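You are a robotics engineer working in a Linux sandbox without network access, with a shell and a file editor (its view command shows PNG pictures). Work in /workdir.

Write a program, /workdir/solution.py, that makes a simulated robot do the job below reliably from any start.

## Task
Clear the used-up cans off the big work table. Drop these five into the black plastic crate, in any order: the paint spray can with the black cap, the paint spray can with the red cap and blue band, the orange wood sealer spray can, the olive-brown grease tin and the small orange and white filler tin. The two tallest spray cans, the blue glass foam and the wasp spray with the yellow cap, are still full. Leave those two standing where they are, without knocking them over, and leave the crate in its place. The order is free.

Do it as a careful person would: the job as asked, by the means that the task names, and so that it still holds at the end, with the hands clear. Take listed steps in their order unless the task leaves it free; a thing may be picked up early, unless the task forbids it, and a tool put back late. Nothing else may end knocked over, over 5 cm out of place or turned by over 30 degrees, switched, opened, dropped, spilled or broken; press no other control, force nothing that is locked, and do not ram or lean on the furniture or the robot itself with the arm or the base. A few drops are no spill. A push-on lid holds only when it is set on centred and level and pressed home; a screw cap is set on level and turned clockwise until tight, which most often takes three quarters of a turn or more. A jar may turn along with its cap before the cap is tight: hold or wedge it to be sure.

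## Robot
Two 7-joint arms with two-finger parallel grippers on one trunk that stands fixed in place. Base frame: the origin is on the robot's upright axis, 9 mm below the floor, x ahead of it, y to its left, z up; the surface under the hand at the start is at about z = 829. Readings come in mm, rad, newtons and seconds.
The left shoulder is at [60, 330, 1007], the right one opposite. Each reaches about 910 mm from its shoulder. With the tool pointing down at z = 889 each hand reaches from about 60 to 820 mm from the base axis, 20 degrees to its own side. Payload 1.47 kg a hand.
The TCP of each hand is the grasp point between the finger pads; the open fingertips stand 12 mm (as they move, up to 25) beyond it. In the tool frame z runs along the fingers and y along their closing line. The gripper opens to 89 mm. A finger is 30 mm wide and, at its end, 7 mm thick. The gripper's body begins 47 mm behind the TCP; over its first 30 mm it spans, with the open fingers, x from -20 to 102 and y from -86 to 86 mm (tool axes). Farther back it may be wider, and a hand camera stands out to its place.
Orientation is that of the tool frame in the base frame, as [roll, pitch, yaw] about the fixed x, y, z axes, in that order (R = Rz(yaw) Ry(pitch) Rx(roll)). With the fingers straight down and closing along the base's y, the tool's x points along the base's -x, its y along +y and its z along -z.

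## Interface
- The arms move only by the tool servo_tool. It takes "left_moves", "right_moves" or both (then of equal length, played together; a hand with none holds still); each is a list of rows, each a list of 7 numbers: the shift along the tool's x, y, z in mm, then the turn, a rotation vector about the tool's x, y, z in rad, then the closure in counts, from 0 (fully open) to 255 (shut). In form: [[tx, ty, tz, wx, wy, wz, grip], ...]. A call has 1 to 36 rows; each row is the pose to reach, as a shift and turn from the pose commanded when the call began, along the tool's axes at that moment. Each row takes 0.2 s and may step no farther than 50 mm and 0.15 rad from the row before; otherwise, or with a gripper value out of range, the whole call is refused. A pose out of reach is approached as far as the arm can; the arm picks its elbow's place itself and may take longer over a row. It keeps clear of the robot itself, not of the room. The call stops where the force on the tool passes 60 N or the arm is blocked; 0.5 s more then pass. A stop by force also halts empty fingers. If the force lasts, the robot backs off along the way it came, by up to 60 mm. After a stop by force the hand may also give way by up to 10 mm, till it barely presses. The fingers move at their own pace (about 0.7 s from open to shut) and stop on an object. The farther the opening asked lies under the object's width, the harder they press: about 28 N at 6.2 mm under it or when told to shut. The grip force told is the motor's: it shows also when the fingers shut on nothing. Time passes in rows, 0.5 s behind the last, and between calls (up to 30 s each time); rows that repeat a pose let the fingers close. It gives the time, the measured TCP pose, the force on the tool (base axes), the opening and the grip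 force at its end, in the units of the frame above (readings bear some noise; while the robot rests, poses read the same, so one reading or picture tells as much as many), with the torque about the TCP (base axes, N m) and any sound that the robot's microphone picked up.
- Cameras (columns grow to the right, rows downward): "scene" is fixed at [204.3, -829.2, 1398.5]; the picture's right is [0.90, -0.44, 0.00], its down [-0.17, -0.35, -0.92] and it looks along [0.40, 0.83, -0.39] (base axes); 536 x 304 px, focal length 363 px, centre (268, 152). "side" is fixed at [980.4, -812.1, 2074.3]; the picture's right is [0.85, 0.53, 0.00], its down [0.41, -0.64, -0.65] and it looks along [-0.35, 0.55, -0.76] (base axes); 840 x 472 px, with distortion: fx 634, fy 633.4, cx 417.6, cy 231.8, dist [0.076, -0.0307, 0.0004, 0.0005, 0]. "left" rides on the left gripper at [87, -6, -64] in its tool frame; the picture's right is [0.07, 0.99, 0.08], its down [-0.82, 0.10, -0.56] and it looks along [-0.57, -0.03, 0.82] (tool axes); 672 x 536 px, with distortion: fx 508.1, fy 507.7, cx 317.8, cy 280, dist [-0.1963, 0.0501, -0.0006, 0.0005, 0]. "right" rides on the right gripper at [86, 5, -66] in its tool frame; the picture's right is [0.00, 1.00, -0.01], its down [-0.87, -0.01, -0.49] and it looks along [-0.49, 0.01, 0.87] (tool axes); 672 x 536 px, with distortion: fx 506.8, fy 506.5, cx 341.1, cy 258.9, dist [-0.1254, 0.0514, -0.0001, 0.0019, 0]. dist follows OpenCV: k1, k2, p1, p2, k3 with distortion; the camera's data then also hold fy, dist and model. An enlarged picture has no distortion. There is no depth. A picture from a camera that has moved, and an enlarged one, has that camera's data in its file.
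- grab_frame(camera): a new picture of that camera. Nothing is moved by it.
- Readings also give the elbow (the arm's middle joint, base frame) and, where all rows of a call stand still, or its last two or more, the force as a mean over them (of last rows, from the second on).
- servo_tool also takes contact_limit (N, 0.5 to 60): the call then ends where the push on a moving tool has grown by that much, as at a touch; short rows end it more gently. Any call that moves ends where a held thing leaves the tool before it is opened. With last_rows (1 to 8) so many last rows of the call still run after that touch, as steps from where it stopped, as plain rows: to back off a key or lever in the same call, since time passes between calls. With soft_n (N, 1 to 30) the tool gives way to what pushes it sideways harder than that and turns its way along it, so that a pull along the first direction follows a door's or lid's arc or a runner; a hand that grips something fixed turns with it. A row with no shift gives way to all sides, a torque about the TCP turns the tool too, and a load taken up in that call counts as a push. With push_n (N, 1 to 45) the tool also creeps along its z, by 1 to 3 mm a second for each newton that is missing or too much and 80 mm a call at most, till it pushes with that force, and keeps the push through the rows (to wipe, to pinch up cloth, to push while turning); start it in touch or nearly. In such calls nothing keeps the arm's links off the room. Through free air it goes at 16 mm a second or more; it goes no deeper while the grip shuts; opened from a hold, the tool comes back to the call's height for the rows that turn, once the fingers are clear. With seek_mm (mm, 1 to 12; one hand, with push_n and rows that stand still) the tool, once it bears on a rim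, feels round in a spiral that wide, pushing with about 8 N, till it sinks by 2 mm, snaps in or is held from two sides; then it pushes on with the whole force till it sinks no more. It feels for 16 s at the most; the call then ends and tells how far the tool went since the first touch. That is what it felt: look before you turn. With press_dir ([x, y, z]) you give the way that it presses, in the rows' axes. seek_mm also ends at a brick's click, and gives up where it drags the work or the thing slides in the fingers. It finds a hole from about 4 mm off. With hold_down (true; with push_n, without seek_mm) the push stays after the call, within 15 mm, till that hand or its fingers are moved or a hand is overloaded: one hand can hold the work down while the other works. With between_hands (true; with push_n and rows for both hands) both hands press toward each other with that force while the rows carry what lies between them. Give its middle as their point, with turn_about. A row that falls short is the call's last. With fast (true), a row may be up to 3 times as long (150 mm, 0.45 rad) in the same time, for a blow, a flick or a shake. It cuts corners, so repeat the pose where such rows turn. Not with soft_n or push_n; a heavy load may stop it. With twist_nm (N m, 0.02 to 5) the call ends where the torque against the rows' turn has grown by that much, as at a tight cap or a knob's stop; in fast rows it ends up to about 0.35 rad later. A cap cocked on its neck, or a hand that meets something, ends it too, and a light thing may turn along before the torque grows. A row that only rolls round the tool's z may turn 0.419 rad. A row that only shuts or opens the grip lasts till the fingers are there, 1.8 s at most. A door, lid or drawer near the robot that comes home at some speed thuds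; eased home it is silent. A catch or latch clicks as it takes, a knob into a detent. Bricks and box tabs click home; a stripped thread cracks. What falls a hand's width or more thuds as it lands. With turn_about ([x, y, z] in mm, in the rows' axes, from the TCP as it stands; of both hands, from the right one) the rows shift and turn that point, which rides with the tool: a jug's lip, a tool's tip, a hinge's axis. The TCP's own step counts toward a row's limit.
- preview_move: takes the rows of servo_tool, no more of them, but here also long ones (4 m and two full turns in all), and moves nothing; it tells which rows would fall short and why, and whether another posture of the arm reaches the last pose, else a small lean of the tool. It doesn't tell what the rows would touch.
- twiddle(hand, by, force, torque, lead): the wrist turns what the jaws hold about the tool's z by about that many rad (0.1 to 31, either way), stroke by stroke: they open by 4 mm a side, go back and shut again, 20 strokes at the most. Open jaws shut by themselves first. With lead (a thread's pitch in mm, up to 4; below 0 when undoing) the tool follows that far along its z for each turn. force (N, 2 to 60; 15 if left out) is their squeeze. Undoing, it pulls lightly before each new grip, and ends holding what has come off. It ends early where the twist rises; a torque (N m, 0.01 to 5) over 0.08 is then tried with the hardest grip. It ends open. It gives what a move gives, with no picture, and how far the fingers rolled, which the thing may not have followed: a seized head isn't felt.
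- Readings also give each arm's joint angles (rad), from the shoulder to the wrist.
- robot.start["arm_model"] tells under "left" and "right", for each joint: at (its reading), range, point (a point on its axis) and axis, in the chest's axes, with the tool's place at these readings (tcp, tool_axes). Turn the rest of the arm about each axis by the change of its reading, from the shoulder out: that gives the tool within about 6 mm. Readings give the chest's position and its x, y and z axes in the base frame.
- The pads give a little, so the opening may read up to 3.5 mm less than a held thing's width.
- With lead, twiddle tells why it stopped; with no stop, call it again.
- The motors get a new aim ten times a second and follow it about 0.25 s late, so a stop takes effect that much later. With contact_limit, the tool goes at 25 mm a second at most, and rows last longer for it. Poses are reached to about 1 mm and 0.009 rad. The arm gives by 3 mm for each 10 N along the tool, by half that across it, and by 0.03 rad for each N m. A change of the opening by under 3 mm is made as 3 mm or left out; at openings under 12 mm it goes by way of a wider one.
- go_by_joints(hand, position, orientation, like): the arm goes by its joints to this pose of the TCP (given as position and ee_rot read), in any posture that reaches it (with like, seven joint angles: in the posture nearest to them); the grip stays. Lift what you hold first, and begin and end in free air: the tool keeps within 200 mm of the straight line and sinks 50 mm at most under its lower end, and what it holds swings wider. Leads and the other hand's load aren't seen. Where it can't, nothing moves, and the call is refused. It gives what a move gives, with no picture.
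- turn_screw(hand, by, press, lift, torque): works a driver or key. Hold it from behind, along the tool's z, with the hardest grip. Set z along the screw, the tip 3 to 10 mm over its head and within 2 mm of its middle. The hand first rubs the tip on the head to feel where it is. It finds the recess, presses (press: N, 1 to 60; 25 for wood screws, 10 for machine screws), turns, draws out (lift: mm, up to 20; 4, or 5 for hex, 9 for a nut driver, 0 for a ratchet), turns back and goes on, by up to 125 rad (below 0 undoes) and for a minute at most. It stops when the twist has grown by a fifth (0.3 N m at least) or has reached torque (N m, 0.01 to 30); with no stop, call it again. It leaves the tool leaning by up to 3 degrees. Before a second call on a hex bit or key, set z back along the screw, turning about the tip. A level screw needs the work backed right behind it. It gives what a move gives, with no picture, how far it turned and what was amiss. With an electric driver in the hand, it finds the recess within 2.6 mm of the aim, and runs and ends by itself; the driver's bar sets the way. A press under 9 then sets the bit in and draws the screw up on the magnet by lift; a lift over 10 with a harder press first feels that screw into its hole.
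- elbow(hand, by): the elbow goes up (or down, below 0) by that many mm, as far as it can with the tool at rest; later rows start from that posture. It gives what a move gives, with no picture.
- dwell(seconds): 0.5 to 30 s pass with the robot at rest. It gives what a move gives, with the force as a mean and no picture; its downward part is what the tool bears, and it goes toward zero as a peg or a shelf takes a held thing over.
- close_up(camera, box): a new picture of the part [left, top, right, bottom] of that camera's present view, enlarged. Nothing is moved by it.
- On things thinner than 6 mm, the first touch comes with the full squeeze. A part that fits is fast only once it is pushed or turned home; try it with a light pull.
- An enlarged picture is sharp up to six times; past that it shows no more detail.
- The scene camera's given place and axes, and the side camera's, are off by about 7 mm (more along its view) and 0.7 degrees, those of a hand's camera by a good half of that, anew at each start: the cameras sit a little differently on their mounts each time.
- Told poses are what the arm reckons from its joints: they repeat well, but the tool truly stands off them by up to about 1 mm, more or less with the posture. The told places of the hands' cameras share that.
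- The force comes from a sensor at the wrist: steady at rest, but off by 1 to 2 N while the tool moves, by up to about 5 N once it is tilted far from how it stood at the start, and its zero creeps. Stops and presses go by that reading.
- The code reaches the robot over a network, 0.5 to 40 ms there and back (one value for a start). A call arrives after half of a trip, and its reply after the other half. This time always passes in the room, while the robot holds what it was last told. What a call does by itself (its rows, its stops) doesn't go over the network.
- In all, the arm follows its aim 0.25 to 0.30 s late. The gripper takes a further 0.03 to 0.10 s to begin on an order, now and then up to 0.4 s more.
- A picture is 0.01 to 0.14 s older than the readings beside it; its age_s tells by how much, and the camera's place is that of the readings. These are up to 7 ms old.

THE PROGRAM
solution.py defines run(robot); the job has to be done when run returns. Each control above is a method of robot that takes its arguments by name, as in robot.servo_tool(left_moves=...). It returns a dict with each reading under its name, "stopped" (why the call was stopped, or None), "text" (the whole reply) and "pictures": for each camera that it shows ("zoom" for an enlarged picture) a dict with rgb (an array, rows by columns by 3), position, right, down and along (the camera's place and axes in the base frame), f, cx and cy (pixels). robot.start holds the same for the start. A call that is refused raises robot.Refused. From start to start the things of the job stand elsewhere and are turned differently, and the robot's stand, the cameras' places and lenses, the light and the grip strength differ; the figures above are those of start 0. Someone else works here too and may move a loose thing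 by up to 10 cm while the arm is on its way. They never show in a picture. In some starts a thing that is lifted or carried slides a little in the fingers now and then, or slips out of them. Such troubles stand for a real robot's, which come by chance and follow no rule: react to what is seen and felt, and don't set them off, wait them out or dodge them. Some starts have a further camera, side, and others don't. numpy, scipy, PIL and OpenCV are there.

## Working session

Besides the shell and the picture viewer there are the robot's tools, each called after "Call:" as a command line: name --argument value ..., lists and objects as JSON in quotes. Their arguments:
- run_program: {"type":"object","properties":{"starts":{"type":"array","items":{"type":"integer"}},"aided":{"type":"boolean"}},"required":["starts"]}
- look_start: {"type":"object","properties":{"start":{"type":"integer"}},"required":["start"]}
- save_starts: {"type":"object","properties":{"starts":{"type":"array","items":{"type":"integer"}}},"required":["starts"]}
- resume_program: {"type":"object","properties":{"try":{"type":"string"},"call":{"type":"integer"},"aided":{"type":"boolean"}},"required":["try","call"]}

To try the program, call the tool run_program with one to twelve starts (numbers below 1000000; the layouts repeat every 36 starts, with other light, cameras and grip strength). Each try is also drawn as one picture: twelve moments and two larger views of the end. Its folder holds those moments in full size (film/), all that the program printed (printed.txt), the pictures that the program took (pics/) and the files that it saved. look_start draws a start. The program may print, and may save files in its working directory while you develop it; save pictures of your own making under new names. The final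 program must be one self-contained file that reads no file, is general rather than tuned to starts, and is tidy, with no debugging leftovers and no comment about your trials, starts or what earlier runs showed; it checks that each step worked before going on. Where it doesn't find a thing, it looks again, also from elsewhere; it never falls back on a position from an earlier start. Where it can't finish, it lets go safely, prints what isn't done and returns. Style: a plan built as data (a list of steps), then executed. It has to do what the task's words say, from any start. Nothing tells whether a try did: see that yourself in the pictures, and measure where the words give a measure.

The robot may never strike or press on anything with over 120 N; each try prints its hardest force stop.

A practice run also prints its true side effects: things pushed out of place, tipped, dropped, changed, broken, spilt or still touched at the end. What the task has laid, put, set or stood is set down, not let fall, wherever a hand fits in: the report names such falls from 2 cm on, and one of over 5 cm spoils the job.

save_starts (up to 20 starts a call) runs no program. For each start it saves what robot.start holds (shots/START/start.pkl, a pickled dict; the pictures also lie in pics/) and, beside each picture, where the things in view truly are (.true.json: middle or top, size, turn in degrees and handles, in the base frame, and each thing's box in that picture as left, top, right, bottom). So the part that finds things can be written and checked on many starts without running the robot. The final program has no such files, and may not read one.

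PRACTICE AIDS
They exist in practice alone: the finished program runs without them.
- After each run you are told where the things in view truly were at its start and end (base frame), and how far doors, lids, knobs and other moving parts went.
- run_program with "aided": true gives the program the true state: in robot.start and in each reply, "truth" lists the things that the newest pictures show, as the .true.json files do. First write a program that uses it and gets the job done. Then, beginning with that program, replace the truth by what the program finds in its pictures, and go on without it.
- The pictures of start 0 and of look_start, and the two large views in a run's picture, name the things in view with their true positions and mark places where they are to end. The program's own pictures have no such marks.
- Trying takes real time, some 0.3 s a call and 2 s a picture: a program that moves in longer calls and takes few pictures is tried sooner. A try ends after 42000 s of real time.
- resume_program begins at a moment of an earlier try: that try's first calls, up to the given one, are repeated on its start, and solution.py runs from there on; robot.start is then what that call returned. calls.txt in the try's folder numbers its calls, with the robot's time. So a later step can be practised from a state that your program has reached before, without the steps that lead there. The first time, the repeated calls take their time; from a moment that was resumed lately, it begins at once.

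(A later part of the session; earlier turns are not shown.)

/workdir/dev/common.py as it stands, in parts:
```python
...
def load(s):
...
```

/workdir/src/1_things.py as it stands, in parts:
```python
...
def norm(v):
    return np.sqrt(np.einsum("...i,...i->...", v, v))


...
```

```bash
cd /workdir && cat src/4_plan.py src/5_drive.py
```

```text
# -------------------------------------------------------- planning a transfer

PALM_BEHIND, PALM_FRONT, PALM_GAP = 47.0, 25.0, 6.0
LEAST_CLEARANCE, AMPLE_CLEARANCE = 5.0, 22.0


@dataclass
class Hold:
    """A can as it sits in the hand, in the tool frame."""
    tilt: float
    can: Can
    cost: float

    @staticmethod
    def choices(can):
        """Ways to hold a can; a spray can only by its body, since its cap pulls off."""
        def hold(tilt, beyond, depth, cost):
            axis = np.array([np.sin(tilt), 0, -np.cos(tilt)])
            return Hold(tilt, replace(can, foot=beyond * UP - (can.height - depth) * axis, axis=axis), cost)

        def by_side(tilt, depth, cost):
            beyond = (can.radius + PALM_GAP + PALM_FRONT * abs(np.cos(tilt))) / abs(np.sin(tilt)) - PALM_BEHIND
            return hold(tilt, max(beyond, 3), depth, cost)

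        def by_top(tilt, cost):
            beyond = 8 * np.sin(tilt)
            return hold(tilt, beyond, (PALM_BEHIND - PALM_GAP + beyond - can.radius * np.sin(tilt)) / np.cos(tilt), cost)

        if not can.upright:
            middle = (can.height + can.cap / 3) / 2
            return [by_side(deg(sign * tilt), middle + shift, abs(tilt - 90) / 50 + abs(shift) / 25)
                    for sign in (1, -1) for tilt, shift in ((90, 0), (70, 0), (110, 0), (70, -22), (110, 30))]
        if can.cap:
            return [by_side(deg(tilt), can.cap + below, (tilt - 63) / 30 + (40 - below) / 15)
                    for tilt in (63, 72, 85) for below in (40, 27)]
        return [by_top(deg(tilt), (45 - tilt) / 30) for tilt in (45, 32, 15, 0)] + [by_side(deg(62), 45, 0.8)]

    def spheres(self):
        can = self.can
        rims = [(*point, 7) for end in (can.foot + 6 * can.axis, can.top - 6 * can.axis)
                for point in end + (can.radius - 6) * can.ring(10)]
        inset = can.radius * can.axis
        return np.r_[HAND_SPHERES, rims + beads(can.foot + inset, can.top - inset, can.radius + 1, 7)]

    def can_at(self, position, axes):
        return replace(self.can, foot=position + axes @ self.can.foot, axis=axes @ self.can.axis)


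@dataclass
class Route:
    """Named legs of a movement, the posture at its end and how poor it is."""
    cost: float
    hand: str
    hold: Hold
    legs: dict
    joints: np.ndarray


def tightness(clearance):
    """A cost that grows as the clearance runs out."""
    lack = np.clip((AMPLE_CLEARANCE - clearance) / (AMPLE_CLEARANCE - LEAST_CLEARANCE), 0, None)
    return np.where(clearance < LEAST_CLEARANCE, np.inf, 4 * lack ** 2)


class Planner:
    """Plans the movements of one arm while the other rests."""

    def __init__(self, world, arm, robot_spheres):
        self.world, self.arm, self.robot_spheres = world, arm, robot_spheres
        self.skyline = max([world.crate.rim] + [can.top[2] for can in world.cans.values()])

    def clearance(self, path, spheres, without):
        """Least distance from spheres riding on the tool to the things around."""
        gaps = np.full(path.positions.shape[:-1], np.inf)
        extent = (norm(spheres[:, :3]) + spheres[:, 3]).max() + AMPLE_CLEARANCE
        for thing in self.world.things(without):
            near = thing.distance(path.positions) < extent
            distances = thing.distance(path[near].carry(spheres[:, :3])) - spheres[:, 3]
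            gaps[near] = np.minimum(gaps[near], distances.min(-1))
        return gaps.min(-1)

    def try_paths(self, joints, path, spheres, name):
        """The cost of each path for the whole arm, and the postures at the ends."""
        postures, able = self.arm.follow(joints, path)
        cost = np.full(len(able), np.inf)
        if able.any():
            path, centres = path[able], self.arm.sphere_centres(postures[able])
            links = np.minimum(self.world.distance(centres, name), centres[..., 2] - self.world.table)
            clearance = np.minimum(self.clearance(path, spheres, name),
                                   (links - self.arm.radii).min((-1, -2)) - 5)
            coarse = np.r_[COARSE_HAND, spheres[spheres[:, 3] > 26]]
            outer = np.concatenate([centres[..., 6::2, :], path.carry(coarse[:, :3])], -2)
            radii = np.r_[self.arm.radii[6::2], coarse[:, 3]] + 10
            own = np.min([(norm(outer - s[:3]) - s[3] - radii).min((-1, -2))
                          for s in self.robot_spheres], axis=0)
            travel = np.abs(np.diff(postures[able], axis=1)).max(-1).sum(-1)
            cost[able] = tightness(clearance) + tightness(own / 2) / 2 + 0.25 * travel
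        return cost, postures[:, -1]

    def picks(self, can, pose, joints):
        """Routes from the present pose to a grip on the can, the best first."""
        routes = []
        if can.axis[2] > 0.5:
            toward = level(heading(can.foot - self.arm.shoulder) + deg(np.arange(-120, 121, 6)))
            toward = unit(np.cross(can.axis, np.cross(toward, can.axis)))
        else:
            toward = down_across(can.axis, deg(np.arange(-24, 25, 6)))
        for hold, back in itertools.product(Hold.choices(can), (65, 30)):
            axes = axes_about(can.axis, toward, hold.tilt)
            grip = can.foot - axes @ hold.can.foot
            near = grip - back * axes[..., 2]
            above = near + (self.skyline + 70 - near[:, 2:]) * UP
            legs = {"hover": self.arm.within_reach(Path.between(pose, (above, axes), 14)),
                    "descend": self.arm.within_reach(Path.between((above, axes), (near, axes), 12)),
                    "approach": Path.between((near, axes), (grip, axes), 4)}
            lowest = (legs["approach"].carry(HAND_SPHERES[:, :3])[..., 2] - HAND_SPHERES[:, 3]).min((1, 2))
            free = np.flatnonzero((self.clearance(legs["approach"], HAND_SPHERES, can.name) > LEAST_CLEARANCE)
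                                  & (lowest > self.world.table + 1))
            if len(free):
                whole = (legs["hover"] + legs["descend"] + legs["approach"])[free]
                costs, ends = self.try_paths(joints, whole, HAND_SPHERES, can.name)
                costs += hold.cost + 0.8 * (back < 50)
                routes += [Route(cost, self.arm.hand, hold, {name: leg[i] for name, leg in legs.items()}, end)
                           for cost, i, end in zip(costs, free, ends) if np.isfinite(cost)]
        return sorted(routes, key=lambda route: route.cost)

    def landings(self, can, lying):
        """Places in the crate for a can's middle, its headings there, and how poor they are.

        Bare floor is best, and best of all snug against a wall or a can, which leaves room for the rest.
        """
        crate = self.world.crate
        room = crate.half - crate.WALL - can.radius - 12
        choice = grid(*(np.linspace(-r, r, int(r / 9) + 1) for r in room), deg(np.arange(0, 360, 15 if lying else 360)))
        spots = crate.foot + choice[:, :2] @ crate.axes + (crate.FLOOR + can.radius) * UP
        headings = crate.yaw + choice[:, 2]
        axes = level(headings[:, None] + [0, np.pi / 2])
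        if lying:
            outline = grid(np.linspace(-0.5, 0.5, 7) * can.height, [-can.radius, 0, can.radius])
        else:
            outline = can.radius * level(deg(np.arange(0, 360, 30)))[:, :2]
        points = spots[:, None] + outline @ axes
        fits = (crate.outside(points).max(-1) < 0) & (crate.distance(points).min(-1) > 10)
        gaps = self.world.distance(points, can.name)
        cost = np.interp(gaps.min(-1), [-15, 0, 10], [7, 2, 0]) + 0.04 * gaps.mean(-1)
        return spots[fits], headings[fits], cost[fits]

    def release_choices(self, hold):
        """Tool poses in which the can would just touch the crate's floor, and their costs.

        The arm reaches the crate only over its wall, so the can falls the last bit. A spray
        can is let go lying: then it can't topple, and its cap doesn't pass the fingers.
        """
        can = hold.can
        spots, headings, costs = self.landings(can, lying=True)
        index, slope, roll = grid(np.arange(len(spots)), deg([-24, -12, 0, 12, 24]), deg(np.arange(-42, 43, 14))).T
        index = index.astype(int)
        axis = np.cos(slope)[:, None] * level(headings[index]) + np.sin(slope)[:, None] * UP
        axes = axes_about(axis, down_across(axis, roll), hold.tilt)
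        middles = spots[index] + np.abs(axis[:, 2:]) * can.height / 2 * UP
        yield middles - axes @ can.middle, axes, costs[index] + 3 * np.abs(slope) + 2.5 * roll ** 2
        if not can.cap and 0 <= hold.tilt < deg(75):
            spots, _, costs = self.landings(can, lying=False)
            for swing in deg([-50, -30, -15, 0, 15, 30, 50]):
                axes = tool_axes(heading(spots - self.arm.shoulder) + swing, hold.tilt)
                yield spots - can.radius * UP - axes @ can.foot, axes, costs + 0.5 * abs(swing)

    def release_poses(self, hold):
        """Rank, cost, position and axes of the poses to let go in, the best first."""
        positions, axes, cost = (np.concatenate(part) for part in zip(*self.release_choices(hold)))
        wrists = self.arm.wrist(positions, axes)
        cramped = np.flatnonzero(norm(wrists[:, :2]) < WRIST_REACH)
        cramped = np.random.default_rng(0).permutation(cramped)[:9000]
        poses = []
        for fall in (4, 20, 35, 50, 65, 80, 100, 120, 140, 160, 185):
            cramped = cramped[norm(wrists[cramped] + fall * UP) < WRIST_REACH]
            raised = positions[cramped] + fall * UP
            clearance = np.minimum(
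                self.clearance(Path(raised[:, None], axes[cramped, None]), hold.spheres(), hold.can.name),
                self.world.distance(wrists[cramped] + self.arm.shoulder + fall * UP, hold.can.name) - 55)
            total = cost[cramped] + 0.025 * fall
            poses.append((total + tightness(clearance), total, raised, axes[cramped]))
            cramped = cramped[clearance < AMPLE_CLEARANCE + 25]
        rank, cost, positions, axes = (np.concatenate(part) for part in zip(*poses))
        order = np.argsort(rank)[:np.isfinite(rank).sum()]
        return rank[order], cost[order], positions[order], axes[order]

    def passing(self, path, hold):
        """A cost for carrying the can over or close by those that have to stay standing."""
        middles = path.carry(hold.can.middle[None])[..., 0, :2]
        return sum(np.interp(norm(middles - can.foot[:2]), [70, 190], [3, 0]).mean(-1)
                   for can in self.world.cans.values() if can.name not in USED_UP)

    def delivery(self, hold, pose, joints):
        """The best route from a grip on the can into the crate and out again, or None."""
        rank, extra, positions, axes = self.release_poses(hold)
        name, best = hold.can.name, None
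        held = hold.can_at(*pose)
        hanging = pose[0][2] - min(held.foot[2], held.top[2]) + 55
        for first in range(0, min(len(rank), 3000), 60):
            if best and best.cost < rank[first] + 2 + first / 150:
                break
            batch = slice(first, first + 60)
            release = positions[batch], axes[batch]

            def above(height):
                return release[0] + np.maximum(height - release[0][:, 2:], 0) * UP, release[1]

            rise = self.arm.within_reach(Path.between(release, above(self.skyline + 70), 7))
            for base, top in ((self.world.table, self.world.crate.rim), (self.world.crate.rim,) * 2,
                              (self.skyline,) * 2):
                lifted = np.tile(np.r_[pose[0][:2], max(base + hanging, pose[0][2])], (len(release[0]), 1)), pose[1]
                over = above(top + 125)
                legs = {"lift": Path.between(pose, lifted, 8), "carry": Path.between(lifted, over, 20),
                        "lower": Path.between(over, release, 7)}
                legs = {**{label: self.arm.within_reach(leg) for label, leg in legs.items()}, "rise": rise}
                loaded, ends = self.try_paths(joints, legs["lift"] + legs["carry"] + legs["lower"],
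                                              hold.spheres(), name)
                empty, _ = self.try_paths(ends, rise, HAND_SPHERES, name)
                leeway = self.clearance(legs["carry"][:, 3:], hold.spheres()[len(HAND_SPHERES):], name)
                costs = (extra[batch] + np.maximum(loaded, empty) + self.passing(legs["carry"], hold)
                         + np.interp(leeway, [10, 35], [2, 0]) + (base + top - 2 * self.world.table) / 500)
                i = np.argmin(costs)
                if costs[i] < (best.cost if best else np.inf):
                    best = Route(costs[i], self.arm.hand, hold, {label: leg[i] for label, leg in legs.items()}, ends[i])
        return best
# ---------------------------------------------------------- driving the robot

OPEN, SHUT = 0, 255
HOME_POSTURE = np.array([0.53, -0.72, -0.77, 1.59, 0.49, 1.51, -1.01])


class StepFailed(Exception):
    """A step did not have the effect that it should have."""


def other(hand):
    return "left" if hand == "right" else "right"


class Driver:
    """Turns poses into the robot's rows and keeps its newest readings."""

    def __init__(self, robot):
        self.robot, self.readings = robot, robot.start
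        self.arms = {hand: Arm(robot.start, hand) for hand in HANDS}
        self.closure = dict.fromkeys(HANDS, OPEN)

    def read(self, hand, name):
        return np.array(self.readings[f"{hand}_{name}"], float)

    def pose(self, hand):
        return self.read(hand, "position"), Rotation.from_euler("xyz", self.read(hand, "ee_rot")).as_matrix()

    def joints(self, hand):
        return self.read(hand, "joint angles")

    def gap(self, hand):
        return float(self.read(hand, "finger_gap"))

    def spheres(self, hand):
        """One arm with its hand as it stands, coarsely."""
        arm, (position, axes) = self.arms[hand], self.pose(hand)
        links = np.c_[arm.sphere_centres(self.joints(hand)), arm.radii]
        return np.r_[links, np.c_[position + COARSE_HAND[:, :3] @ axes.T, COARSE_HAND[:, 3]]]

    def obstacles(self, hand):
        """The parts of the robot that this hand has to keep clear of."""
        trunk = beads((0, 0, 800), (0, 0, 1600), 50, 9)
        for arm in self.arms.values():
            trunk += beads(arm.shoulder, arm.shoulder - 200 * UP, 70, 3)
        return np.r_[self.spheres(other(hand)), trunk]

    def in_view(self, hand):
        """The parts of the robot that may hide things from this hand's camera."""
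        position, axes = self.pose(hand)
        fingers = np.array([bead for x in (-12, 0, 12) for y in (-48, 48)
                            for bead in beads((x, y, 7), (x, y, -40), 9, 8)])
        return np.r_[np.c_[position + fingers[:, :3] @ axes.T, fingers[:, 3]], self.spheres(other(hand))]

    def rows(self, hand, path):
        position, axes = self.pose(hand)
        turns = Rotation.from_matrix(axes.T @ path.axes).as_rotvec()
        return [[*row, self.closure[hand]] for row in np.c_[(path.positions - position) @ axes, turns].tolist()]

    def paced(self, hand, path, pace):
        """The path from the present pose, in rows of at most `pace` mm, eased at both ends."""
        position, axes = self.pose(hand)
        path = Path(position[None], axes[None]) + path
        turns = Rotation.from_matrix(path.axes)
        between = turns[:-1].inv() * turns[1:]
        spans = np.maximum(norm(np.diff(path.positions, axis=0)), 320 * between.magnitude()) / pace
        marks = np.r_[0, np.cumsum(spans + 1e-6)]
        speeds = np.r_[0.5, np.ones(int(marks[-1])), 0.5]
        where = np.interp(np.cumsum(speeds) / speeds.sum() * marks[-1], marks, np.arange(len(marks)))
        i = np.minimum(where.astype(int), len(spans) - 1)
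        share = (where - i)[:, None]
        return Path(path.positions[i] + share * (path.positions[i + 1] - path.positions[i]),
                    (turns[i] * Rotation.from_rotvec(share * between[i].as_rotvec())).as_matrix())

    def move(self, hand, path, pace=40.0, **options):
        """Follow a path; tells why the robot stopped early, or None."""
        path = self.paced(hand, path, pace)
        count = len(path.positions)
        for part in np.array_split(np.arange(count), -(-count // min(36, int(900 / pace)))):
            self.readings = self.robot.servo_tool(**{f"{hand}_moves": self.rows(hand, path[part])}, **options)
            if self.readings["stopped"]:
                return self.readings["stopped"]
        return None

    def reach(self, hand, path, pace=40.0, tolerance=12.0):
        """Follow a path to its end, or fail."""
        stopped = self.move(hand, path, pace)
        missed = norm(self.pose(hand)[0] - path.end[0])
        if stopped or missed > tolerance:
            raise StepFailed(stopped or f"the {hand} hand fell {missed:.0f} mm short")

    def line_to(self, hand, position, axes=None):
        pose = self.pose(hand)
        return Path.between(pose, (np.asarray(position, float), pose[1] if axes is None else axes), 8)

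    def set_grip(self, hand, closure):
        self.closure[hand] = closure
        self.readings = self.robot.servo_tool(**{f"{hand}_moves": [[0.0] * 6 + [closure]]})

    def rise(self, hand, height):
        """Straight up to this height, or as far as the arm reaches."""
        position = self.pose(hand)[0]
        top = self.arms[hand].within_reach(self.line_to(hand, np.r_[position[:2], height])).end[0]
        if top[2] > position[2] + 5:
            self.move(hand, self.line_to(hand, top), pace=30)

    def swing_to(self, hand, pose):
        """To a pose high above the table, along a path that unwinds the joints."""
        arm = self.arms[hand]
        postures, _ = arm.follow(HOME_POSTURE, Path.between(arm.tool_pose(HOME_POSTURE), pose, 12)[None])
        path = Path(*arm.tool_pose(np.linspace(self.joints(hand), postures[0, -1], 25)[1:]))
        straight = np.linspace(self.pose(hand)[0][2], pose[0][2], 25)[1:]
        path.positions[:, 2] = np.maximum(path.positions[:, 2], straight - 20)
        self.move(hand, path, pace=45)

    def park(self, hand):
        """To the home pose and posture, from a pose above the things on the table."""
        position, axes = self.arms[hand].tool_pose(HOME_POSTURE)
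        if norm(self.pose(hand)[0] - position) > 15:
            self.swing_to(hand, (position, axes))
        if np.abs(self.joints(hand) - HOME_POSTURE).max() > 0.4:
            with contextlib.suppress(self.robot.Refused):
                self.readings = self.robot.go_by_joints(
                    hand=hand, position=position.tolist(), like=HOME_POSTURE.tolist(),
                    orientation=Rotation.from_matrix(axes).as_euler("xyz").tolist())
        if norm(self.pose(hand)[0] - position) > 100:
            raise StepFailed(f"the {hand} hand didn't get home")
```

```bash
cd /workdir && cat src/6_job.py dev/hook.py dev/build.sh; cat dev/rec.py dev/vr.py dev/p6.py
```

```text
# -------------------------------------------------------------------- the job

# Poses to look from, as x, y, z, heading and tilt (degrees) of the left hand; the right hand
# mirrors them. The second round is for what the first doesn't show.
LOOKING_ROUNDS = [
    [(430, 130, 1380, -70, 60), (400, 150, 1330, -30, 30), (620, 130, 1330, -20, 55),
     (600, 400, 1330, -20, 40), (470, 300, 1350, 60, 50), (400, 470, 1350, 15, 40)],
    [(520, 80, 1330, -90, 45), (500, 200, 1350, -10, 45), (690, 200, 1290, -30, 50),
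     (520, 520, 1330, 40, 45), (400, 560, 1330, 70, 45), (330, 300, 1330, 0, 25)],
]
SAFE_HEIGHT = 1300.0
TRIES_PER_CAN = 5


@dataclass
class Step:
    title: str
    action: callable
    arguments: tuple = ()


class Job:
    """The steps that plans are made of, and what is known while they run."""

    def __init__(self, robot):
        self.robot, self.driver, self.world = robot, Driver(robot), World()
        self.mounts = {hand: np.zeros(6) for hand in HANDS}
        self.tries = Counter()
        self.not_found = set()

    def execute(self, plan):
        """Do the steps in their order; tells whether all of them worked."""
        for step in plan:
            try:
                step.action(*step.arguments)
            except (StepFailed, self.robot.Refused) as failure:
                print(f"Could not {step.title}: {failure}")
                return False
        return True

    # Looking

    def look(self, hand):
        picture = self.robot.grab_frame(camera=hand)["pictures"][hand]
        return View(picture, self.mounts[hand], self.driver.in_view(hand))

    def look_from(self, hand, poses):
        """A picture from each of the poses, and one from home."""
        views = []
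        for pose in poses:
            self.driver.swing_to(hand, pose)
            views.append(self.look(hand))
        self.driver.park(hand)
        return views + [self.look(hand)]

    def update(self, views):
        for name in displaced(views, self.world) if self.world.crate else []:
            self.world.forget(name)
        find_missing(views, self.world)

    def survey(self):
        """Look all over the table, and once more from elsewhere if something is missing."""
        views = []
        for poses in LOOKING_ROUNDS:
            for hand, side in HANDS.items():
                views += self.look_from(hand, [(np.array([x, side * y, z]), tool_axes(side * deg(turn), deg(tilt)))
                                               for x, y, z, turn, tilt in poses])
            if self.world.table is None:
                self.world.table = measure_table(views, list(self.mounts.values()))
            if self.world.table is not None:
                self.update(views)
            if not self.world.missing():
                break
        self.not_found = set(self.world.missing())
        if self.world.crate is None:
            raise StepFailed("the crate is nowhere to be seen")

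    def review(self, hand):
        """Look into the crate on the way home, and find again whatever has moved."""
        position = np.array([620, 130 * HANDS[hand], 1330])
        aim = self.world.crate.foot - position if self.world.crate else np.array([250, 0, 0])
        tilt = np.interp(norm(aim[:2]), [150, 450], deg([42, 62]))
        self.update(self.look_from(hand, [(position, tool_axes(heading(aim), tilt))]) + [self.look(other(hand))])
        self.not_found &= set(self.world.missing())
        if set(self.world.missing()) - self.not_found:
            self.survey()

    def check_places(self, views, ignoring):
        """Fail if a thing that matters is no longer where the route has it."""
        moved = displaced(views, self.world)
        for name in moved:
            self.world.forget(name)
        if set(moved) - set(ignoring):
            raise StepFailed(f"the {' and the '.join(moved)} moved")

    # Picking up

    def planner(self, hand):
        return Planner(self.world, self.driver.arms[hand], self.driver.obstacles(hand))

    def choose_pick(self):
        """The best pick that can go on into the crate; spray cans first, while the floor is bare."""
        names = [name for name in self.world.left_over()
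                 if name in self.world.cans and self.tries[name] < TRIES_PER_CAN]
        choices = []
        for name in names:
            routes = [self.planner(hand).picks(self.world.cans[name], self.driver.pose(hand), self.driver.joints(hand))
                      for hand in HANDS]
            routes = [some[:20:6] for some in routes if some]
            if routes:
                choices.append((min(some[0].cost for some in routes) + 2 * (not KINDS[name].cap), routes))
        for _, routes in sorted(choices, key=lambda choice: choice[0]):
            for picks in itertools.zip_longest(*routes):
                deliveries = [(pick, self.planner(pick.hand).delivery(pick.hold, pick.legs["approach"].end, pick.joints))
                              for pick in picks if pick]
                deliveries = [pair for pair in deliveries if pair[1]]
                if deliveries:
                    return min(deliveries, key=lambda pair: pair[0].cost + pair[1].cost)
        return None, None

    def aim(self, pick, views):
        """See that all is still in its place, and set the grip on the can as it now shows."""
        name = pick.hold.can.name
        views += [self.look(pick.hand), self.look(other(pick.hand))]
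        self.check_places(views[-2:], ignoring=set(USED_UP) - set(self.world.left_over()))
        planned = self.world.cans[name]
        steps = CanModel.STANDING_STEPS if planned.upright else CanModel.FALLEN_STEPS
        can = Search(name, views, self.world).refine(CanModel.pose(planned), steps)
        shift = (can.middle - planned.middle) * (1, 1, 0)
        if norm(shift) > 5 or can.axis @ planned.axis < np.cos(deg(4)):
            self.world.enter(can)
            raise StepFailed(f"it is {norm(shift):.0f} mm off its planned place")
        approach = pick.legs["approach"]
        approach.positions += planned.foot + shift - pick.hold.can_at(*approach.end).foot

    def holds(self, pick):
        return abs(self.driver.gap(pick.hand) + 1 - 2 * pick.hold.can.radius) < 8

    def check_grip(self, pick):
        if not self.holds(pick):
            raise StepFailed(f"the fingers are {self.driver.gap(pick.hand):.0f} mm apart")

    def picking_plan(self, pick):
        hand, name, views = pick.hand, pick.hold.can.name, []
        return [
            Step(f"go above the {name}", self.driver.reach, (hand, pick.legs["hover"])),
            Step(f"aim at the {name}", self.aim, (pick, views)),
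            Step(f"go down to the {name}", self.driver.reach, (hand, pick.legs["descend"], 30)),
            Step(f"aim at the {name}", self.aim, (pick, views)),
            Step(f"take the {name} off the map", self.world.forget, (name,)),
            Step(f"reach round the {name}", self.driver.reach, (hand, pick.legs["approach"], 15)),
            Step(f"grip the {name}", self.driver.set_grip, (hand, SHUT)),
            Step(f"hold the {name}", self.check_grip, (pick,)),
        ]

    # Delivering

    def check_crate(self, hand):
        self.check_places([self.look(other(hand))], ignoring=KINDS)

    def lower(self, hand, path):
        """Go down gently; after a touch, go back up a little."""
        if self.driver.move(hand, path, pace=20, contact_limit=8):
            self.driver.rise(hand, self.driver.pose(hand)[0][2] + 12)

    def let_go(self, hand):
        self.driver.set_grip(hand, OPEN)
        if self.driver.gap(hand) < 78:
            raise StepFailed("the fingers didn't open")

    def delivery_plan(self, route):
        hand, name = route.hand, route.hold.can.name
        return [
            Step(f"lift the {name}", self.driver.reach, (hand, route.legs["lift"], 30)),
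            Step(f"hold the {name}", self.check_grip, (route,)),
            Step(f"carry the {name}", self.driver.reach, (hand, route.legs["carry"], 35)),
            Step(f"hold the {name}", self.check_grip, (route,)),
            Step("aim at the crate", self.check_crate, (hand,)),
            Step(f"lower the {name}", self.lower, (hand, route.legs["lower"])),
            Step(f"hold the {name}", self.check_grip, (route,)),
            Step("aim at the crate", self.check_crate, (hand,)),
            Step(f"let go of the {name}", self.let_go, (hand,)),
            Step("leave the crate", self.driver.reach, (hand, route.legs["rise"], 30)),
        ]

    def putting_back_plan(self, pick):
        hand, name, grip = pick.hand, pick.hold.can.name, pick.legs["approach"].end
        now = self.driver.pose(hand)
        high, above = ((np.r_[position[:2], SAFE_HEIGHT], axes) for position, axes in (now, grip))
        across = self.driver.arms[hand].within_reach(Path.between(now, high, 8) + Path.between(high, above, 16))
        return [
            Step(f"carry the {name} back", self.driver.reach, (hand, across, 30)),
            Step(f"set the {name} down", self.lower, (hand, Path.between(across.end, grip, 8))),
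            Step(f"let go of the {name}", self.let_go, (hand,)),
        ]

    def deliver(self, pick, route):
        """Take the can into the crate, anew after a hitch; if that can't be done, put it back."""
        hand = pick.hand
        for _ in range(3):
            if self.execute(self.delivery_plan(route)) or not self.holds(pick):
                return
            self.driver.rise(hand, route.legs["carry"].end[0][2])
            self.update([self.look(other(hand))])
            route = self.world.crate and self.planner(hand).delivery(
                pick.hold, self.driver.pose(hand), self.driver.joints(hand))
            if not route:
                break
        self.execute(self.putting_back_plan(pick))

    # The whole

    def clear_next_can(self):
        pick, route = self.choose_pick()
        if pick is None:
            return
        self.tries[pick.hold.can.name] += 1
        if self.execute(self.picking_plan(pick)):
            self.deliver(pick, route)
        self.free_hand(pick.hand)
        self.review(pick.hand)

    def free_hand(self, hand):
        if self.driver.closure[hand] != OPEN:
            self.driver.set_grip(hand, OPEN)
        self.driver.rise(hand, SAFE_HEIGHT - 90)

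    def park_hands(self):
        for hand in HANDS:
            self.driver.rise(hand, SAFE_HEIGHT)
        for hand in HANDS:
            self.driver.park(hand)

    def report(self):
        world = self.world
        open_points = [f"the {name} was not found" for name in world.missing()]
        for name, can in world.cans.items():
            if name in USED_UP and not (world.crate and world.crate.holds(can)):
                open_points.append(f"the {name} is not in the crate")
            elif name not in USED_UP and not can.upright:
                open_points.append(f"the {name} is not standing")
        print("Not done: " + "; ".join(open_points) if open_points
              else "Done: the five used-up cans are in the crate and the two full ones stand.")


def run(robot):
    job = Job(robot)
    plan = [Step("raise the hands", job.park_hands), Step("survey the table", job.survey)]
    plan += [Step("clear a can", job.clear_next_can)] * (len(USED_UP) * TRIES_PER_CAN)
    job.execute(plan)
    job.execute([Step("take the hands away", job.park_hands)])
    job.report()


import pickle as _pk, time as _tm
_run=run
def run(robot):
    REC=[]; look=Job.look; upd=Job.update; choose=Job.choose_pick; W=[]
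    def look2(self,hand):
        r=self.robot.grab_frame(camera=hand); p=dict(r['pictures'][hand]); p['rgb']=cv2.imencode('.png',p['rgb'])[1]
        import sys; tag=sys._getframe(1).f_code.co_name+'/'+sys._getframe(2).f_code.co_name
        REC.append(dict(tag=tag,hand=hand,pic=p,truth=r.get('truth'),readings={k:v for k,v in self.driver.readings.items() if k not in('pictures','truth')},
           world=[(t.name,t.__dict__) for t in self.world.things()]))
        return View(r['pictures'][hand],self.mounts[hand],self.driver.in_view(hand))
    last=[None]
    def upd2(self,views):
        old={t.name:t for t in self.world.things()}; upd(self,views); out=[]
        for t in self.world.things():
            if old.get(t.name) is not t:
                m=merit(*Search(t.name,views,self.world).judge(t))
                if not old: out.append(f'{m:.2f}'[1:]); continue
                out.append(f'{t.name[:3]} m{m:.2f}')
                if t.name!='crate':
                    out.append(f't{np.degrees(np.arccos(min(1,t.axis[2]))):.0f}')
                    if last[0] is not None and last[0].name==t.name: out.append(f'd{norm((t.middle-last[0].middle)[:2]):.0f}'+('' if self.world.crate.holds(t) else ' OUT'))
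        print(f'  [{len(REC)}]',*out,self.world.missing() or '')
    def choose2(self):
        p,r=choose(self)
        if p:
            c=last[0]=r.hold.can_at(*r.legs['lower'].end)
            print(f'{c.name[:3]} {p.hand[0]} {p.cost:.1f}/{r.cost:.1f} f{CanModel.pose(c)[2]-self.world.crate.floor:.0f}{"U"*bool(c.upright)}',end=' ')
        return p,r
    Job.look=look2; Job.update=upd2; Job.choose_pick=choose2
    try: _run(robot)
    finally: _pk.dump((robot.start['arm_model'],REC),open('rec.pkl','wb'))
#!/bin/bash
cd /workdir/src; python3 - <<'P'
import glob
open('/workdir/dev/sol.py','w').write('\n\n\n'.join(open(f).read().strip('\n') for f in sorted(glob.glob('[0-9]_*.py')))+'\n')
P
import pickle,cv2,numpy as np,glob
def loadrec(path):
    am,R=pickle.load(open(path,'rb'))
    for r in R: r['pic']['rgb']=cv2.imdecode(r['pic']['rgb'],1)
    return R
import sol as S
def mkviews(path,sel=None):
    am,R=pickle.load(open(path,'rb'))
    class Rb: pass
    rb=Rb(); rb.start=dict(R[0]['readings'],arm_model=am); dr=S.Driver(rb)
    mounts={h:np.zeros(6) for h in S.HANDS}; V=[]
    for r in R:
        if sel and not sel(r): continue
        r['pic']['rgb']=cv2.imdecode(r['pic']['rgb'],1); dr.readings=r['readings']
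        v=S.View(r['pic'],mounts[r['hand']],dr.in_view(r['hand'])); v.rec=r; V.append(v)
    return V,mounts
def tworld(truth):
    T={t['name']:t for t in truth}; c=T['scrap crate']; z=c['foot_top_z'][0]
    w=S.World(z,S.Crate(np.array([*c['centre'][:2],z]),np.radians(c['yaw']),c['size'][0]/400))
    sc=T['glass foam can']['size'][2]/254.5
    for n in S.KINDS:
        if n in T and T[n]['tilt']<3: w.cans[n]=S.Can(n,np.array([*T[n]['centre'][:2],T[n]['foot_top_z'][0]]),S.UP,sc if S.KINDS[n].cap else 1.)
    return w
def show(v):
    im=np.clip(np.exp(v.colours@np.linalg.inv(np.array([[1/3,1/3,1/3],[1,-1,0],[0,1,-1]])).T)*[190,160,115]-12,0,255).astype(np.uint8)[...,::-1].copy()
    im[~v.clear]=im[~v.clear]//2+np.array([0,50,0],np.uint8); return im
import sys
from rec import *; from mont import mont
out=[]
for a in sys.argv[3:]:
    run,idx=a.split(':'); am,R=pickle.load(open(glob.glob(f'../runs/{run}/rec.pkl')[0],'rb'))
    for i in map(int,idx.split(',')):
        r=R[i]; im=cv2.imdecode(r['pic']['rgb'],1)[...,::-1].copy(); im=(255*(im/255.)**.75).astype(np.uint8); cv2.putText(im,f"{run} {i} {r['tag']} {r['readings']['time_s']}",(5,20),0,.6,(0,255,0),2); out.append(im)
mont(out,int(sys.argv[1]),'v.png',int(sys.argv[2]))
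import os; os.environ['OMP_NUM_THREADS']='1'
from rec import *; import time,sys
from sol import *
from mont import mont
np.set_printoptions(precision=2,suppress=True,linewidth=200)
def draw(v,things):
    im=show(v)
    for t in things:
        for p in ([np.concatenate(t.slices())] if isinstance(t,Can) else t.slices()[5::6]): cv2.polylines(im,[cv2.convexHull(np.clip(v.project(p),-9999,9999).astype(np.int32))],True,(0,255,0),1)
    return im
if __name__=='__main__':
  out=[]
  for s,n,idx in ((3,'filler tin',[18,22,26]),(4,'wood sealer can',[26,29]),(5,'filler tin',[-1,-2,-5]),(5,'grease tin',[-1,-2,-5])):
    V,m=mkviews(f'../runs/009_start{s}/rec.pkl'); z=S.measure_table(V[:12],list(m.values())); [v.place() for v in V]
    VV=[V[i] for i in idx]; T=tworld(VV[0].rec['truth']); t=time.time()
    se=Search(CanModel(n),VV,T.things(n)); c=grid(np.arange(150,1050,14.),np.arange(-850,850,14.),[z],[np.pi/2],deg(np.arange(0,360,15)),[1.])
    p=se.best(c,np.array([1,1,.5,.005,.015,.003])); print(s,n,p,np.ravel(se.by_edges(p[None],2)),time.time()-t,[(x['centre'],x['tilt']) for x in VV[0].rec['truth'] if x['name']==n])
    out+=[draw(v,[se.model.thing(p),T.crate]) for v in VV[:2]]
    p=se.best(c[norm(c[:,:2]-p[:2])>70],np.array([1,1,.5,.005,.015,.003])); print('   second',p,np.ravel(se.by_edges(p[None],2)))
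  mont(out,4,'v.png',480)
```

```bash
cd /workdir && ls runs/013_start9 runs/013_start9/film; cat runs/013_start9/printed.txt; sed -n 70,90p runs/013_start9/calls.txt | cut -c1-260; echo; cat runs/013_start4/printed.txt; sed -n 58,72p runs/013_start4/calls.txt | cut -c1-260
```

```text
runs/013_start9:
calls.txt
film
film.png
pics
printed.txt
rec.pkl
solution.py

runs/013_start9/film:
00_0s.png
01_20s.png
02_37s.png
03_82s.png
04_104s.png
05_125s.png
06_144s.png
07_175s.png
08_216s.png
09_272s.png
10_334s.png
11_396s.png
  [14] .41 .53 .50 .49 .49 .50 .45 .43 
red r 0.3/9.2 f161 Could not lift the red paint can: stopped in row 9 (right hand): the held thing left the tool; the commanded pose is now the measured one
  [21] red m0.52 t91 d394 OUT 
red r 0.6/7.8 f38   [30] red m0.43 t89 d19 
bla r 1.0/11.1 f140   [39] ['black paint can']
  [53] ['black paint can']
  [67] ['black paint can']
fil r 0.4/5.0 f65U   [76] fil m0.42 t92 d66 red m0.41 t89 ['black paint can']
woo r 0.5/9.9 f161   [85] fil m0.43 t90 red m0.42 t89 woo m0.34 t90 d10 ['black paint can']
gre r 0.3/5.6 f80U   [94] gre m0.31 t0 d2 ['black paint can']
Not done: the black paint can was not found
70 144.0 s servo_tool
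71 144.0 s grab_frame
72 144.1 s grab_frame
73 146.4 s servo_tool
74 146.5 s grab_frame
75 146.5 s grab_frame
76 148.5 s servo_tool
77 150.3 s servo_tool
78 153.2 s servo_tool
79 158.7 s servo_tool
80 158.7 s grab_frame
81 161.0 s servo_tool
82 161.0 s grab_frame
83 162.3 s servo_tool
84 163.5 s servo_tool
85 167.9 s servo_tool
86 167.9 s grab_frame
87 170.7 s servo_tool
88 170.7 s grab_frame
89 170.8 s grab_frame
90 175.2 s servo_tool

  [14] .36 .51 .50 .48 .48 .45 .46 .49 
red r 0.2/8.2 f50   [23] red m0.46 t91 d28 
woo l 0.5/10.5 f186   [32] red m0.42 t88 ['wood sealer can']
  [46] ['wood sealer can']
  [60] ['wood sealer can']
bla r 0.6/5.8 f5   [69] bla m0.35 t90 d39 ['wood sealer can']
fil r 0.3/6.5 f65U   [78] fil m0.31 t47 d56 ['wood sealer can']
gre r 0.7/7.0 f50U Could not lift the grease tin: stopped in row 6 (right hand): the held thing left the tool; the commanded pose is now the measured one
  [85] gre m0.46 t0 d175 OUT fil m0.31 t47 ['wood sealer can']
gre r 0.7/3.9 f50U Could not lift the grease tin: stopped in row 8 (right hand): the held thing left the tool; the commanded pose is now the measured one
  [92] gre m0.46 t0 d170 OUT fil m0.31 t47 ['wood sealer can']
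gre r 0.8/4.0 f50U Could not lift the grease tin: stopped in row 7 (right hand): the held thing left the tool; the commanded pose is now the measured one
  [99] gre m0.47 t0 d171 OUT fil m0.31 t48 ['wood sealer can']
gre r 0.8/3.9 f50U   [108] fil m0.31 t47 gre m0.28 t90 d164 ['wood sealer can']
Not done: the wood sealer can was not found
58 128.0 s grab_frame
59 130.4 s servo_tool
60 130.4 s grab_frame
61 130.5 s grab_frame
62 132.4 s servo_tool
63 133.6 s servo_tool
64 135.3 s servo_tool
65 138.5 s servo_tool
66 141.7 s servo_tool
67 141.7 s grab_frame
68 143.6 s servo_tool
69 143.7 s grab_frame
70 145.4 s servo_tool
71 146.4 s servo_tool
72 150.6 s servo_tool
```

```bash
cd /workdir && cat dev/e6.py | head -120; ls runs
```

```text
def run(robot):
    dr=Driver(robot); w=World()
    def sp(h,x,y,z,az,t): return np.array([x,y*HANDS[h],z*1.]),tool_axes(deg(az*HANDS[h]),deg(t))
    home={h:sp(h,380,440,1400,-50,65) for h in HANDS}
    def upd(truth):
        for t in truth:
            n=t['name']
            if n=='scrap crate': w.table=t['foot_top_z'][0]; w.crate=Crate(np.array([*t['centre'][:2],w.table]),deg(t['yaw']),t['size'][0]/400)
            if n in KINDS and n not in w.cans:
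                K=KINDS[n]; w.cans[n]=Can(n,np.array([*t['centre'][:2],t['foot_top_z'][0]]),UP,max(t['size'])/(K.height-(16.5 if K.cap else 0)))
    def gohome(h):
        try: dr.readings=robot.go_by_joints(hand=h,position=home[h][0].tolist(),orientation=Rotation.from_matrix(home[h][1]).as_euler('xyz').tolist(),like=HOME_POSTURE.tolist())
        except robot.Refused as e: dr.move(h,dr.line_to(h,*home[h]))
    upd(robot.start['truth'])
    for h in HANDS: dr.move(h,dr.line_to(h,np.r_[dr.pose(h)[0][:2],1300]))
    for h in HANDS: gohome(h); upd(robot.grab_frame(camera=h)['truth'])
    for n,h,spot in (('red paint can','left',[600,480]),('black paint can','right',[600,-500])):
        P=Planner(w,dr.arms[h],dr.obstacles(h)); r=P.picks(w.cans[n],dr.pose(h),dr.joints(h))[0]
        for leg in r.legs.values(): dr.move(h,leg,30)
        dr.set_grip(h,SHUT); dr.move(h,dr.line_to(h,np.r_[dr.pose(h)[0][:2],1270])); held=r.hold.can
        print(n,w.distance(np.r_[spot,w.table+30],n))
        dr.move(h,dr.line_to(h,np.r_[spot[0]-100,spot[1],1230],tool_axes(0.,deg(20))))
        for fall,inc in [(30,0),(50,0),(50,10),(50,-10),(80,0),(80,10),(80,-10),(110,0),(110,10),(110,-10),(150,0),(150,20),(150,-20),(200,0),(200,30),(200,-30)]:
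            tilt=np.arctan2(held.axis[0],-held.axis[2])-np.pi/2+deg(inc); R=tool_axes(0.,tilt)
            pos=np.r_[spot,w.table+held.radius+fall]-R@held.middle
            s=dr.move(h,dr.line_to(h,pos,R)); dr.set_grip(h,OPEN); snd=dr.readings.get('sound')
            dr.move(h,dr.line_to(h,np.r_[spot[0]-40,spot[1],w.table+270],tool_axes(0.,deg(25)))); robot.dwell(seconds=3)
            tr=robot.grab_frame(camera=h)['truth']; c=[t for t in tr if t['name']==n]
            if not c: print('lost'); break
            c=c[0]; cc=np.array(c['centre']); cap=min([t for t in tr if 'cap' in t['name']],key=lambda t:norm(t['centre']-cc)); d=cap['centre']-cc
            print(fall,inc,s,'cap',round(norm(d)),cap['tilt'],c['tilt'],(cc-np.r_[spot,w.table]).round(),round(np.degrees(heading(d))))
            if abs(norm(d)-(held.height/2-16*held.scale))>4 or c['tilt']<80 or abs(cc[1]-spot[1])>170: break
            R=tool_axes(heading(d),0.); g=cc+2*UP
            dr.move(h,dr.line_to(h,g+80*UP,R)); s=dr.move(h,dr.line_to(h,g,R),15); dr.set_grip(h,SHUT)
            if s or dr.gap(h)<40: print('miss',s); break
            held=replace(held,axis=np.array([1.,0,0]),foot=np.array([-(held.height-16.5)/2,0,2]))
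            dr.move(h,dr.line_to(h,g+80*UP,R))
        dr.set_grip(h,OPEN); dr.move(h,dr.line_to(h,np.r_[450,dr.pose(h)[0][1],1230])); gohome(h)
003_start0
004_start0
005_start0
005_start1
005_start2
005_start3
006_start3
007_start3
008_start1
009_start0
009_start3
009_start4
009_start5
009_start6
009_start7
010_start25
011_start0
012_start0
012_start1
013_start10
013_start11
013_start12
013_start2
013_start3
013_start4
013_start8
013_start9
```

```bash
cd /workdir && cp solution.py dev/solution_hooked_bak.py && cat > solution.py <<'E'
import numpy as np
from scipy.spatial.transform import Rotation
def run(robot):
    h='right'; r=robot.start
    def show(tag,r):
        T=robot.grab_frame(camera=h).get('truth') or []
        T2=robot.grab_frame(camera='left').get('truth') or []
        d={t['name']:t for t in T2+T}
        p=np.array(r[h+'_position'])
        print(tag,r['time_s'],p,r[h+'_ft_force'],r[h+'_moment'],r[h+'_finger_gap'],r[h+'_finger_force'],r['stopped'] if 'stopped' in r else None)
        for n,t in d.items():
            if 'black' in n or ('cap' in n and np.linalg.norm(np.array(t['centre'])[:2]-p[:2])<60): print('    ',n,np.round(np.array(t['centre'])-p,1),t['size'],t['foot_top_z'],t['tilt'])
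    show('start',r)
    print(r[h+'_ee_rot'])
    r=robot.servo_tool(right_moves=[[0,0,0,0,0,0,255]]); show('grip',r)
    for k in range(8):
        R=Rotation.from_euler('xyz',r[h+'_ee_rot']).as_matrix()
        r=robot.servo_tool(right_moves=[[*(np.array([0,0,z])@R),0,0,0,255] for z in (5,10,15)]); show('up',r)
E
```

```text
(no output)
```

Call:
resume_program --try "013_start9" --call 76 --aided true

```text
start 9: the program ran to its end; ended at 160 s after 29 calls; force stops 0; side effects: spray can is still touched; picture: runs/014_start9/film.png
truly, at the start (base frame, mm): black paint can middle [476.0, 9.0, 907.0], turned 174.0 degrees; scrap crate middle [864.0, -106.0, 900.0], turned -91.0 degrees; red paint can middle [433.0, -379.0, 917.0], turned -66.0 degrees; wood sealer can middle [611.0, -183.0, 915.0], turned 110.0 degrees; grease tin middle [536.0, -73.0, 895.0], turned 100.0 degrees; filler tin middle [505.0, -261.0, 885.0], turned 30.0 degrees; glass foam can middle [570.0, 61.0, 948.0], turned -91.0 degrees; wasp spray can middle [566.0, -407.0, 945.0], turned 47.0 degrees; spray can cap middle [433.0, -379.0, 1007.0], turned -66.0 degrees; spray can cap middle [476.0, 9.0, 987.0], turned 174.0 degrees; spray can cap middle [570.0, 61.0, 1069.0], turned -91.0 degrees; spray can cap middle [566.0, -407.0, 1063.0], turned 47.0 degrees; spray can cap middle [611.0, -183.0, 1002.0], turned 110.0 degrees
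truly, at the end (base frame, mm): black paint can middle [476.0, 9.0, 1004.0], turned 175.0 degrees; scrap crate middle [866.0, -106.0, 900.0], turned -90.0 degrees; red paint can middle [882.0, -145.0, 864.0], turned 36.0 degrees; wood sealer can middle [611.0, -183.0, 915.0], turned 110.0 degrees; grease tin middle [536.0, -73.0, 895.0], turned 100.0 degrees; filler tin middle [505.0, -261.0, 885.0], turned 30.0 degrees; glass foam can middle [570.0, 61.0, 948.0], turned -91.0 degrees; wasp spray can middle [566.0, -407.0, 945.0], turned 47.0 degrees; spray can cap middle [475.0, 8.0, 1084.0], turned 175.0 degrees; spray can cap middle [570.0, 61.0, 1069.0], turned -91.0 degrees; spray can cap middle [611.0, -183.0, 1002.0], turned 110.0 degrees; spray can cap middle [566.0, -407.0, 1063.0], turned 47.0 degrees
truly, parts that move: left screw slides from 0 (shut) to 22 (open) mm: 0 at the start, 0 to 0 on the way, 0 at the end; right screw slides from 0 (shut) to 22 (open) mm: 0 at the start, 0 to 0 on the way, 0 at the end; nail slides from 0 (shut) to 22 (open) mm: 0 at the start, 0 to 0 on the way, 0 at the end
start 148.5 [470.1   5.9 925.1] [-0.3, -0.1, 0.2] [0.0, 0.0, 0.01] 88.8 0.0 None
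     black paint can [  5.9   3.1 -18.1] [65.0, 65.0, 175.0] [820.0, 994.0] 0
[-3.131, -1.098, 0.361]
grip 150.3 [470.    6.1 925.3] [-0.3, -0.2, -0.3] [-0.01, -0.11, 0.0] 64.4 27.4 None
     black paint can [  6.    2.9 -18.3] [65.0, 65.0, 175.0] [820.0, 994.0] 0
up 151.6 [469.8   5.6 941.4] [0.2, 0.0, -0.2] [0.0, 0.0, 0.0] 64.7 0.1 None
     black paint can [  6.2   2.4 -34.4] [65.0, 65.0, 175.0] [820.0, 994.0] 0
up 152.8 [469.9   6.1 956. ] [-0.2, 0.0, -2.6] [0.01, -0.02, -0.01] 64.7 27.4 None
     black paint can [  6.1   2.9 -35. ] [65.0, 65.0, 175.0] [834.0, 1009.0] 0
up 154.0 [469.4   5.5 970.8] [0.0, -0.2, -2.5] [0.02, 0.0, 0.03] 64.7 28.1 None
     black paint can [  6.6   2.5 -34.8] [65.0, 65.0, 175.0] [848.0, 1023.0] 0
up 155.3 [469.3   5.6 985.4] [-0.3, -0.2, -2.6] [0.03, -0.02, 0.02] 64.7 28.4 None
     black paint can [  6.7   2.4 -34.4] [65.0, 65.0, 175.0] [863.0, 1038.0] 0
up 156.5 [ 469.6    5.8 1000.9] [-0.2, 0.2, -2.3] [-0.02, 0.03, -0.03] 64.7 27.4 None
     black paint can [  6.4   2.2 -34.9] [65.0, 65.0, 175.0] [879.0, 1054.0] 0
up 157.8 [ 469.4    6.2 1016.2] [0.1, -0.3, -2.7] [0.03, -0.02, 0.05] 64.7 28.2 None
     black paint can [  6.6   2.8 -34.2] [65.0, 65.0, 175.0] [894.0, 1069.0] 0
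up 159.0 [ 469.9    6.2 1031. ] [-0.5, -0.1, -2.3] [0.0, 0.01, 0.0] 64.4 28.6 None
     black paint can [  6.1   2.8 -41. ] [65.0, 65.0, 175.0] [902.0, 1078.0] 1
up 160.2 [ 469.3    5.7 1045.8] [-0.2, -0.2, -2.5] [0.01, -0.01, 0.01] 64.4 27.6 None
     black paint can [  6.7   3.3 -41.8] [65.0, 65.0, 175.0] [916.0, 1092.0] 1
```

```bash
cd /workdir && cat > solution.py <<'E'
import numpy as np
from scipy.spatial.transform import Rotation
def run(robot):
    h='left'; r=robot.start
    T=robot.grab_frame(camera=h).get('truth') or []
    T2=robot.grab_frame(camera='right').get('truth') or []
    T3=robot.grab_frame(camera='scene').get('truth') or []
    p=np.array(r[h+'_position']); R=Rotation.from_euler('xyz',r[h+'_ee_rot']).as_matrix()
    print(r['time_s'],p,R.round(2).tolist(),r[h+'_ft_force'],r[h+'_moment'],r[h+'_finger_gap'],r[h+'_finger_force'],r['stopped'] if 'stopped' in r else None)
    for t in {str(t['centre']):t for t in T+T2+T3}.values():
        n=t['name']
        if 'sealer' in n or ('cap' in n and np.linalg.norm(np.array(t['centre'])-p)<100): print('    ',n,np.round((np.array(t['centre'])-p)@R,1),t['size'],t['foot_top_z'],t['tilt'])
E
cd dev && python3 - <<'E'
import pickle,numpy as np
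am,R=pickle.load(open('../runs/013_start4/rec.pkl','rb'))
for i in range(23,32):
    r=R[i]; d=r['readings']; print(i,r['tag'],r['hand'],d['time_s'],d['left_position'],d['left_ee_rot'],d['left_ft_force'],d['left_finger_gap'],d['left_finger_force'],d.get('sound'))
E
```

```text
23 aim/execute left 127.9 [438.3, -167.6, 1162.9] [-3.141, -1.1, -1.73] [-0.2, 2.0, 0.4] 88.8 0.0 None
24 aim/execute right 127.9 [438.3, -167.6, 1162.9] [-3.141, -1.1, -1.73] [-0.2, 2.0, 0.4] 88.8 0.0 None
25 aim/execute left 130.4 [438.3, -166.8, 974.2] [-3.142, -1.096, -1.721] [-0.4, 2.1, 0.4] 88.8 0.0 None
26 aim/execute right 130.4 [438.3, -166.8, 974.2] [-3.142, -1.096, -1.721] [-0.4, 2.1, 0.4] 88.8 0.0 None
27 check_crate/execute right 141.7 [769.2, -140.2, 1085.7] [2.278, 0.557, 1.094] [1.7, 0.9, -0.4] 63.6 24.8 None
28 check_crate/execute right 143.6 [768.3, -142.1, 1078.7] [2.272, 0.537, 1.091] [1.9, 0.6, -0.1] 63.6 24.6 None
29 look_from/review left 150.6 [620.2, 131.1, 1329.3] [-3.14, -1.031, -0.944] [2.1, 0.8, -0.1] 88.8 0.0 None
30 look_from/review left 154.2 [381.3, 437.9, 1398.6] [-3.126, -1.131, -0.892] [2.1, 0.4, -0.1] 88.8 0.1 None
31 review/clear_next_can right 154.2 [381.3, 437.9, 1398.6] [-3.126, -1.131, -0.892] [2.1, 0.4, -0.1] 88.8 0.1 None
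```

Call:
resume_program --try "013_start4" --call 65 --aided true

```text
start 4: the program ran to its end; ended at 139 s after 3 calls; force stops 0; side effects: spray can is still touched; spray can/cap is still touched; picture: runs/015_start4/film.png
truly, at the start (base frame, mm): black paint can middle [570.0, 38.0, 912.0], turned 49.0 degrees; scrap crate middle [862.0, -200.0, 911.0], turned -97.0 degrees; red paint can middle [397.0, -503.0, 923.0], turned 39.0 degrees; wood sealer can middle [429.0, -234.0, 920.0], turned 83.0 degrees; grease tin middle [652.0, -147.0, 901.0], turned 38.0 degrees; filler tin middle [372.0, -360.0, 891.0], turned 78.0 degrees; glass foam can middle [625.0, 225.0, 953.0], turned 106.0 degrees; wasp spray can middle [470.0, -331.0, 950.0], turned 166.0 degrees; spray can cap middle [470.0, -331.0, 1067.0], turned 166.0 degrees; spray can cap middle [429.0, -234.0, 1006.0], turned 83.0 degrees; spray can cap middle [397.0, -503.0, 1011.0], turned 39.0 degrees; spray can cap middle [625.0, 225.0, 1072.0], turned 106.0 degrees
truly, at the end (base frame, mm): black paint can middle [570.0, 38.0, 912.0], turned 49.0 degrees; scrap crate middle [862.0, -200.0, 911.0], turned -97.0 degrees; red paint can middle [882.0, -224.0, 871.0], turned 144.0 degrees; wood sealer can middle [555.0, -232.0, 1024.0], turned 132.0 degrees; grease tin middle [652.0, -147.0, 901.0], turned 38.0 degrees; filler tin middle [372.0, -360.0, 891.0], turned 78.0 degrees; glass foam can middle [625.0, 225.0, 953.0], turned 106.0 degrees; wasp spray can middle [470.0, -331.0, 950.0], turned 165.0 degrees; spray can cap middle [612.0, -186.0, 1066.0], turned 132.0 degrees; spray can cap middle [470.0, -331.0, 1067.0], turned 165.0 degrees; spray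 can cap middle [570.0, 38.0, 991.0], turned 49.0 degrees; spray can cap middle [829.0, -296.0, 871.0], turned 144.0 degrees; spray can cap middle [625.0, 225.0, 1072.0], turned 106.0 degrees
truly, parts that move: nail slides from 0 (shut) to 22 (open) mm: 0 at the start, 0 to 0 on the way, 0 at the end
138.5 [ 599.  -185.  1061.2] [[0.89, -0.35, 0.28], [0.14, -0.37, -0.92], [0.43, 0.86, -0.28]] [0.9, 0.9, -4.7] [0.24, -0.2, -0.22] 64.4 27.2 None
     wood sealer can [-61.7   1.1  41.5] [65.0, 65.0, 187.0] [947.0, 1102.0] 61
     spray can cap [13.4  0.3  4.1] [65.0, 65.0, 48.0] [1023.0, 1108.0] 60
     spray can cap [13.5 -0.1  3.2] [65.0, 65.0, 48.0] [1023.0, 1108.0] 60
```

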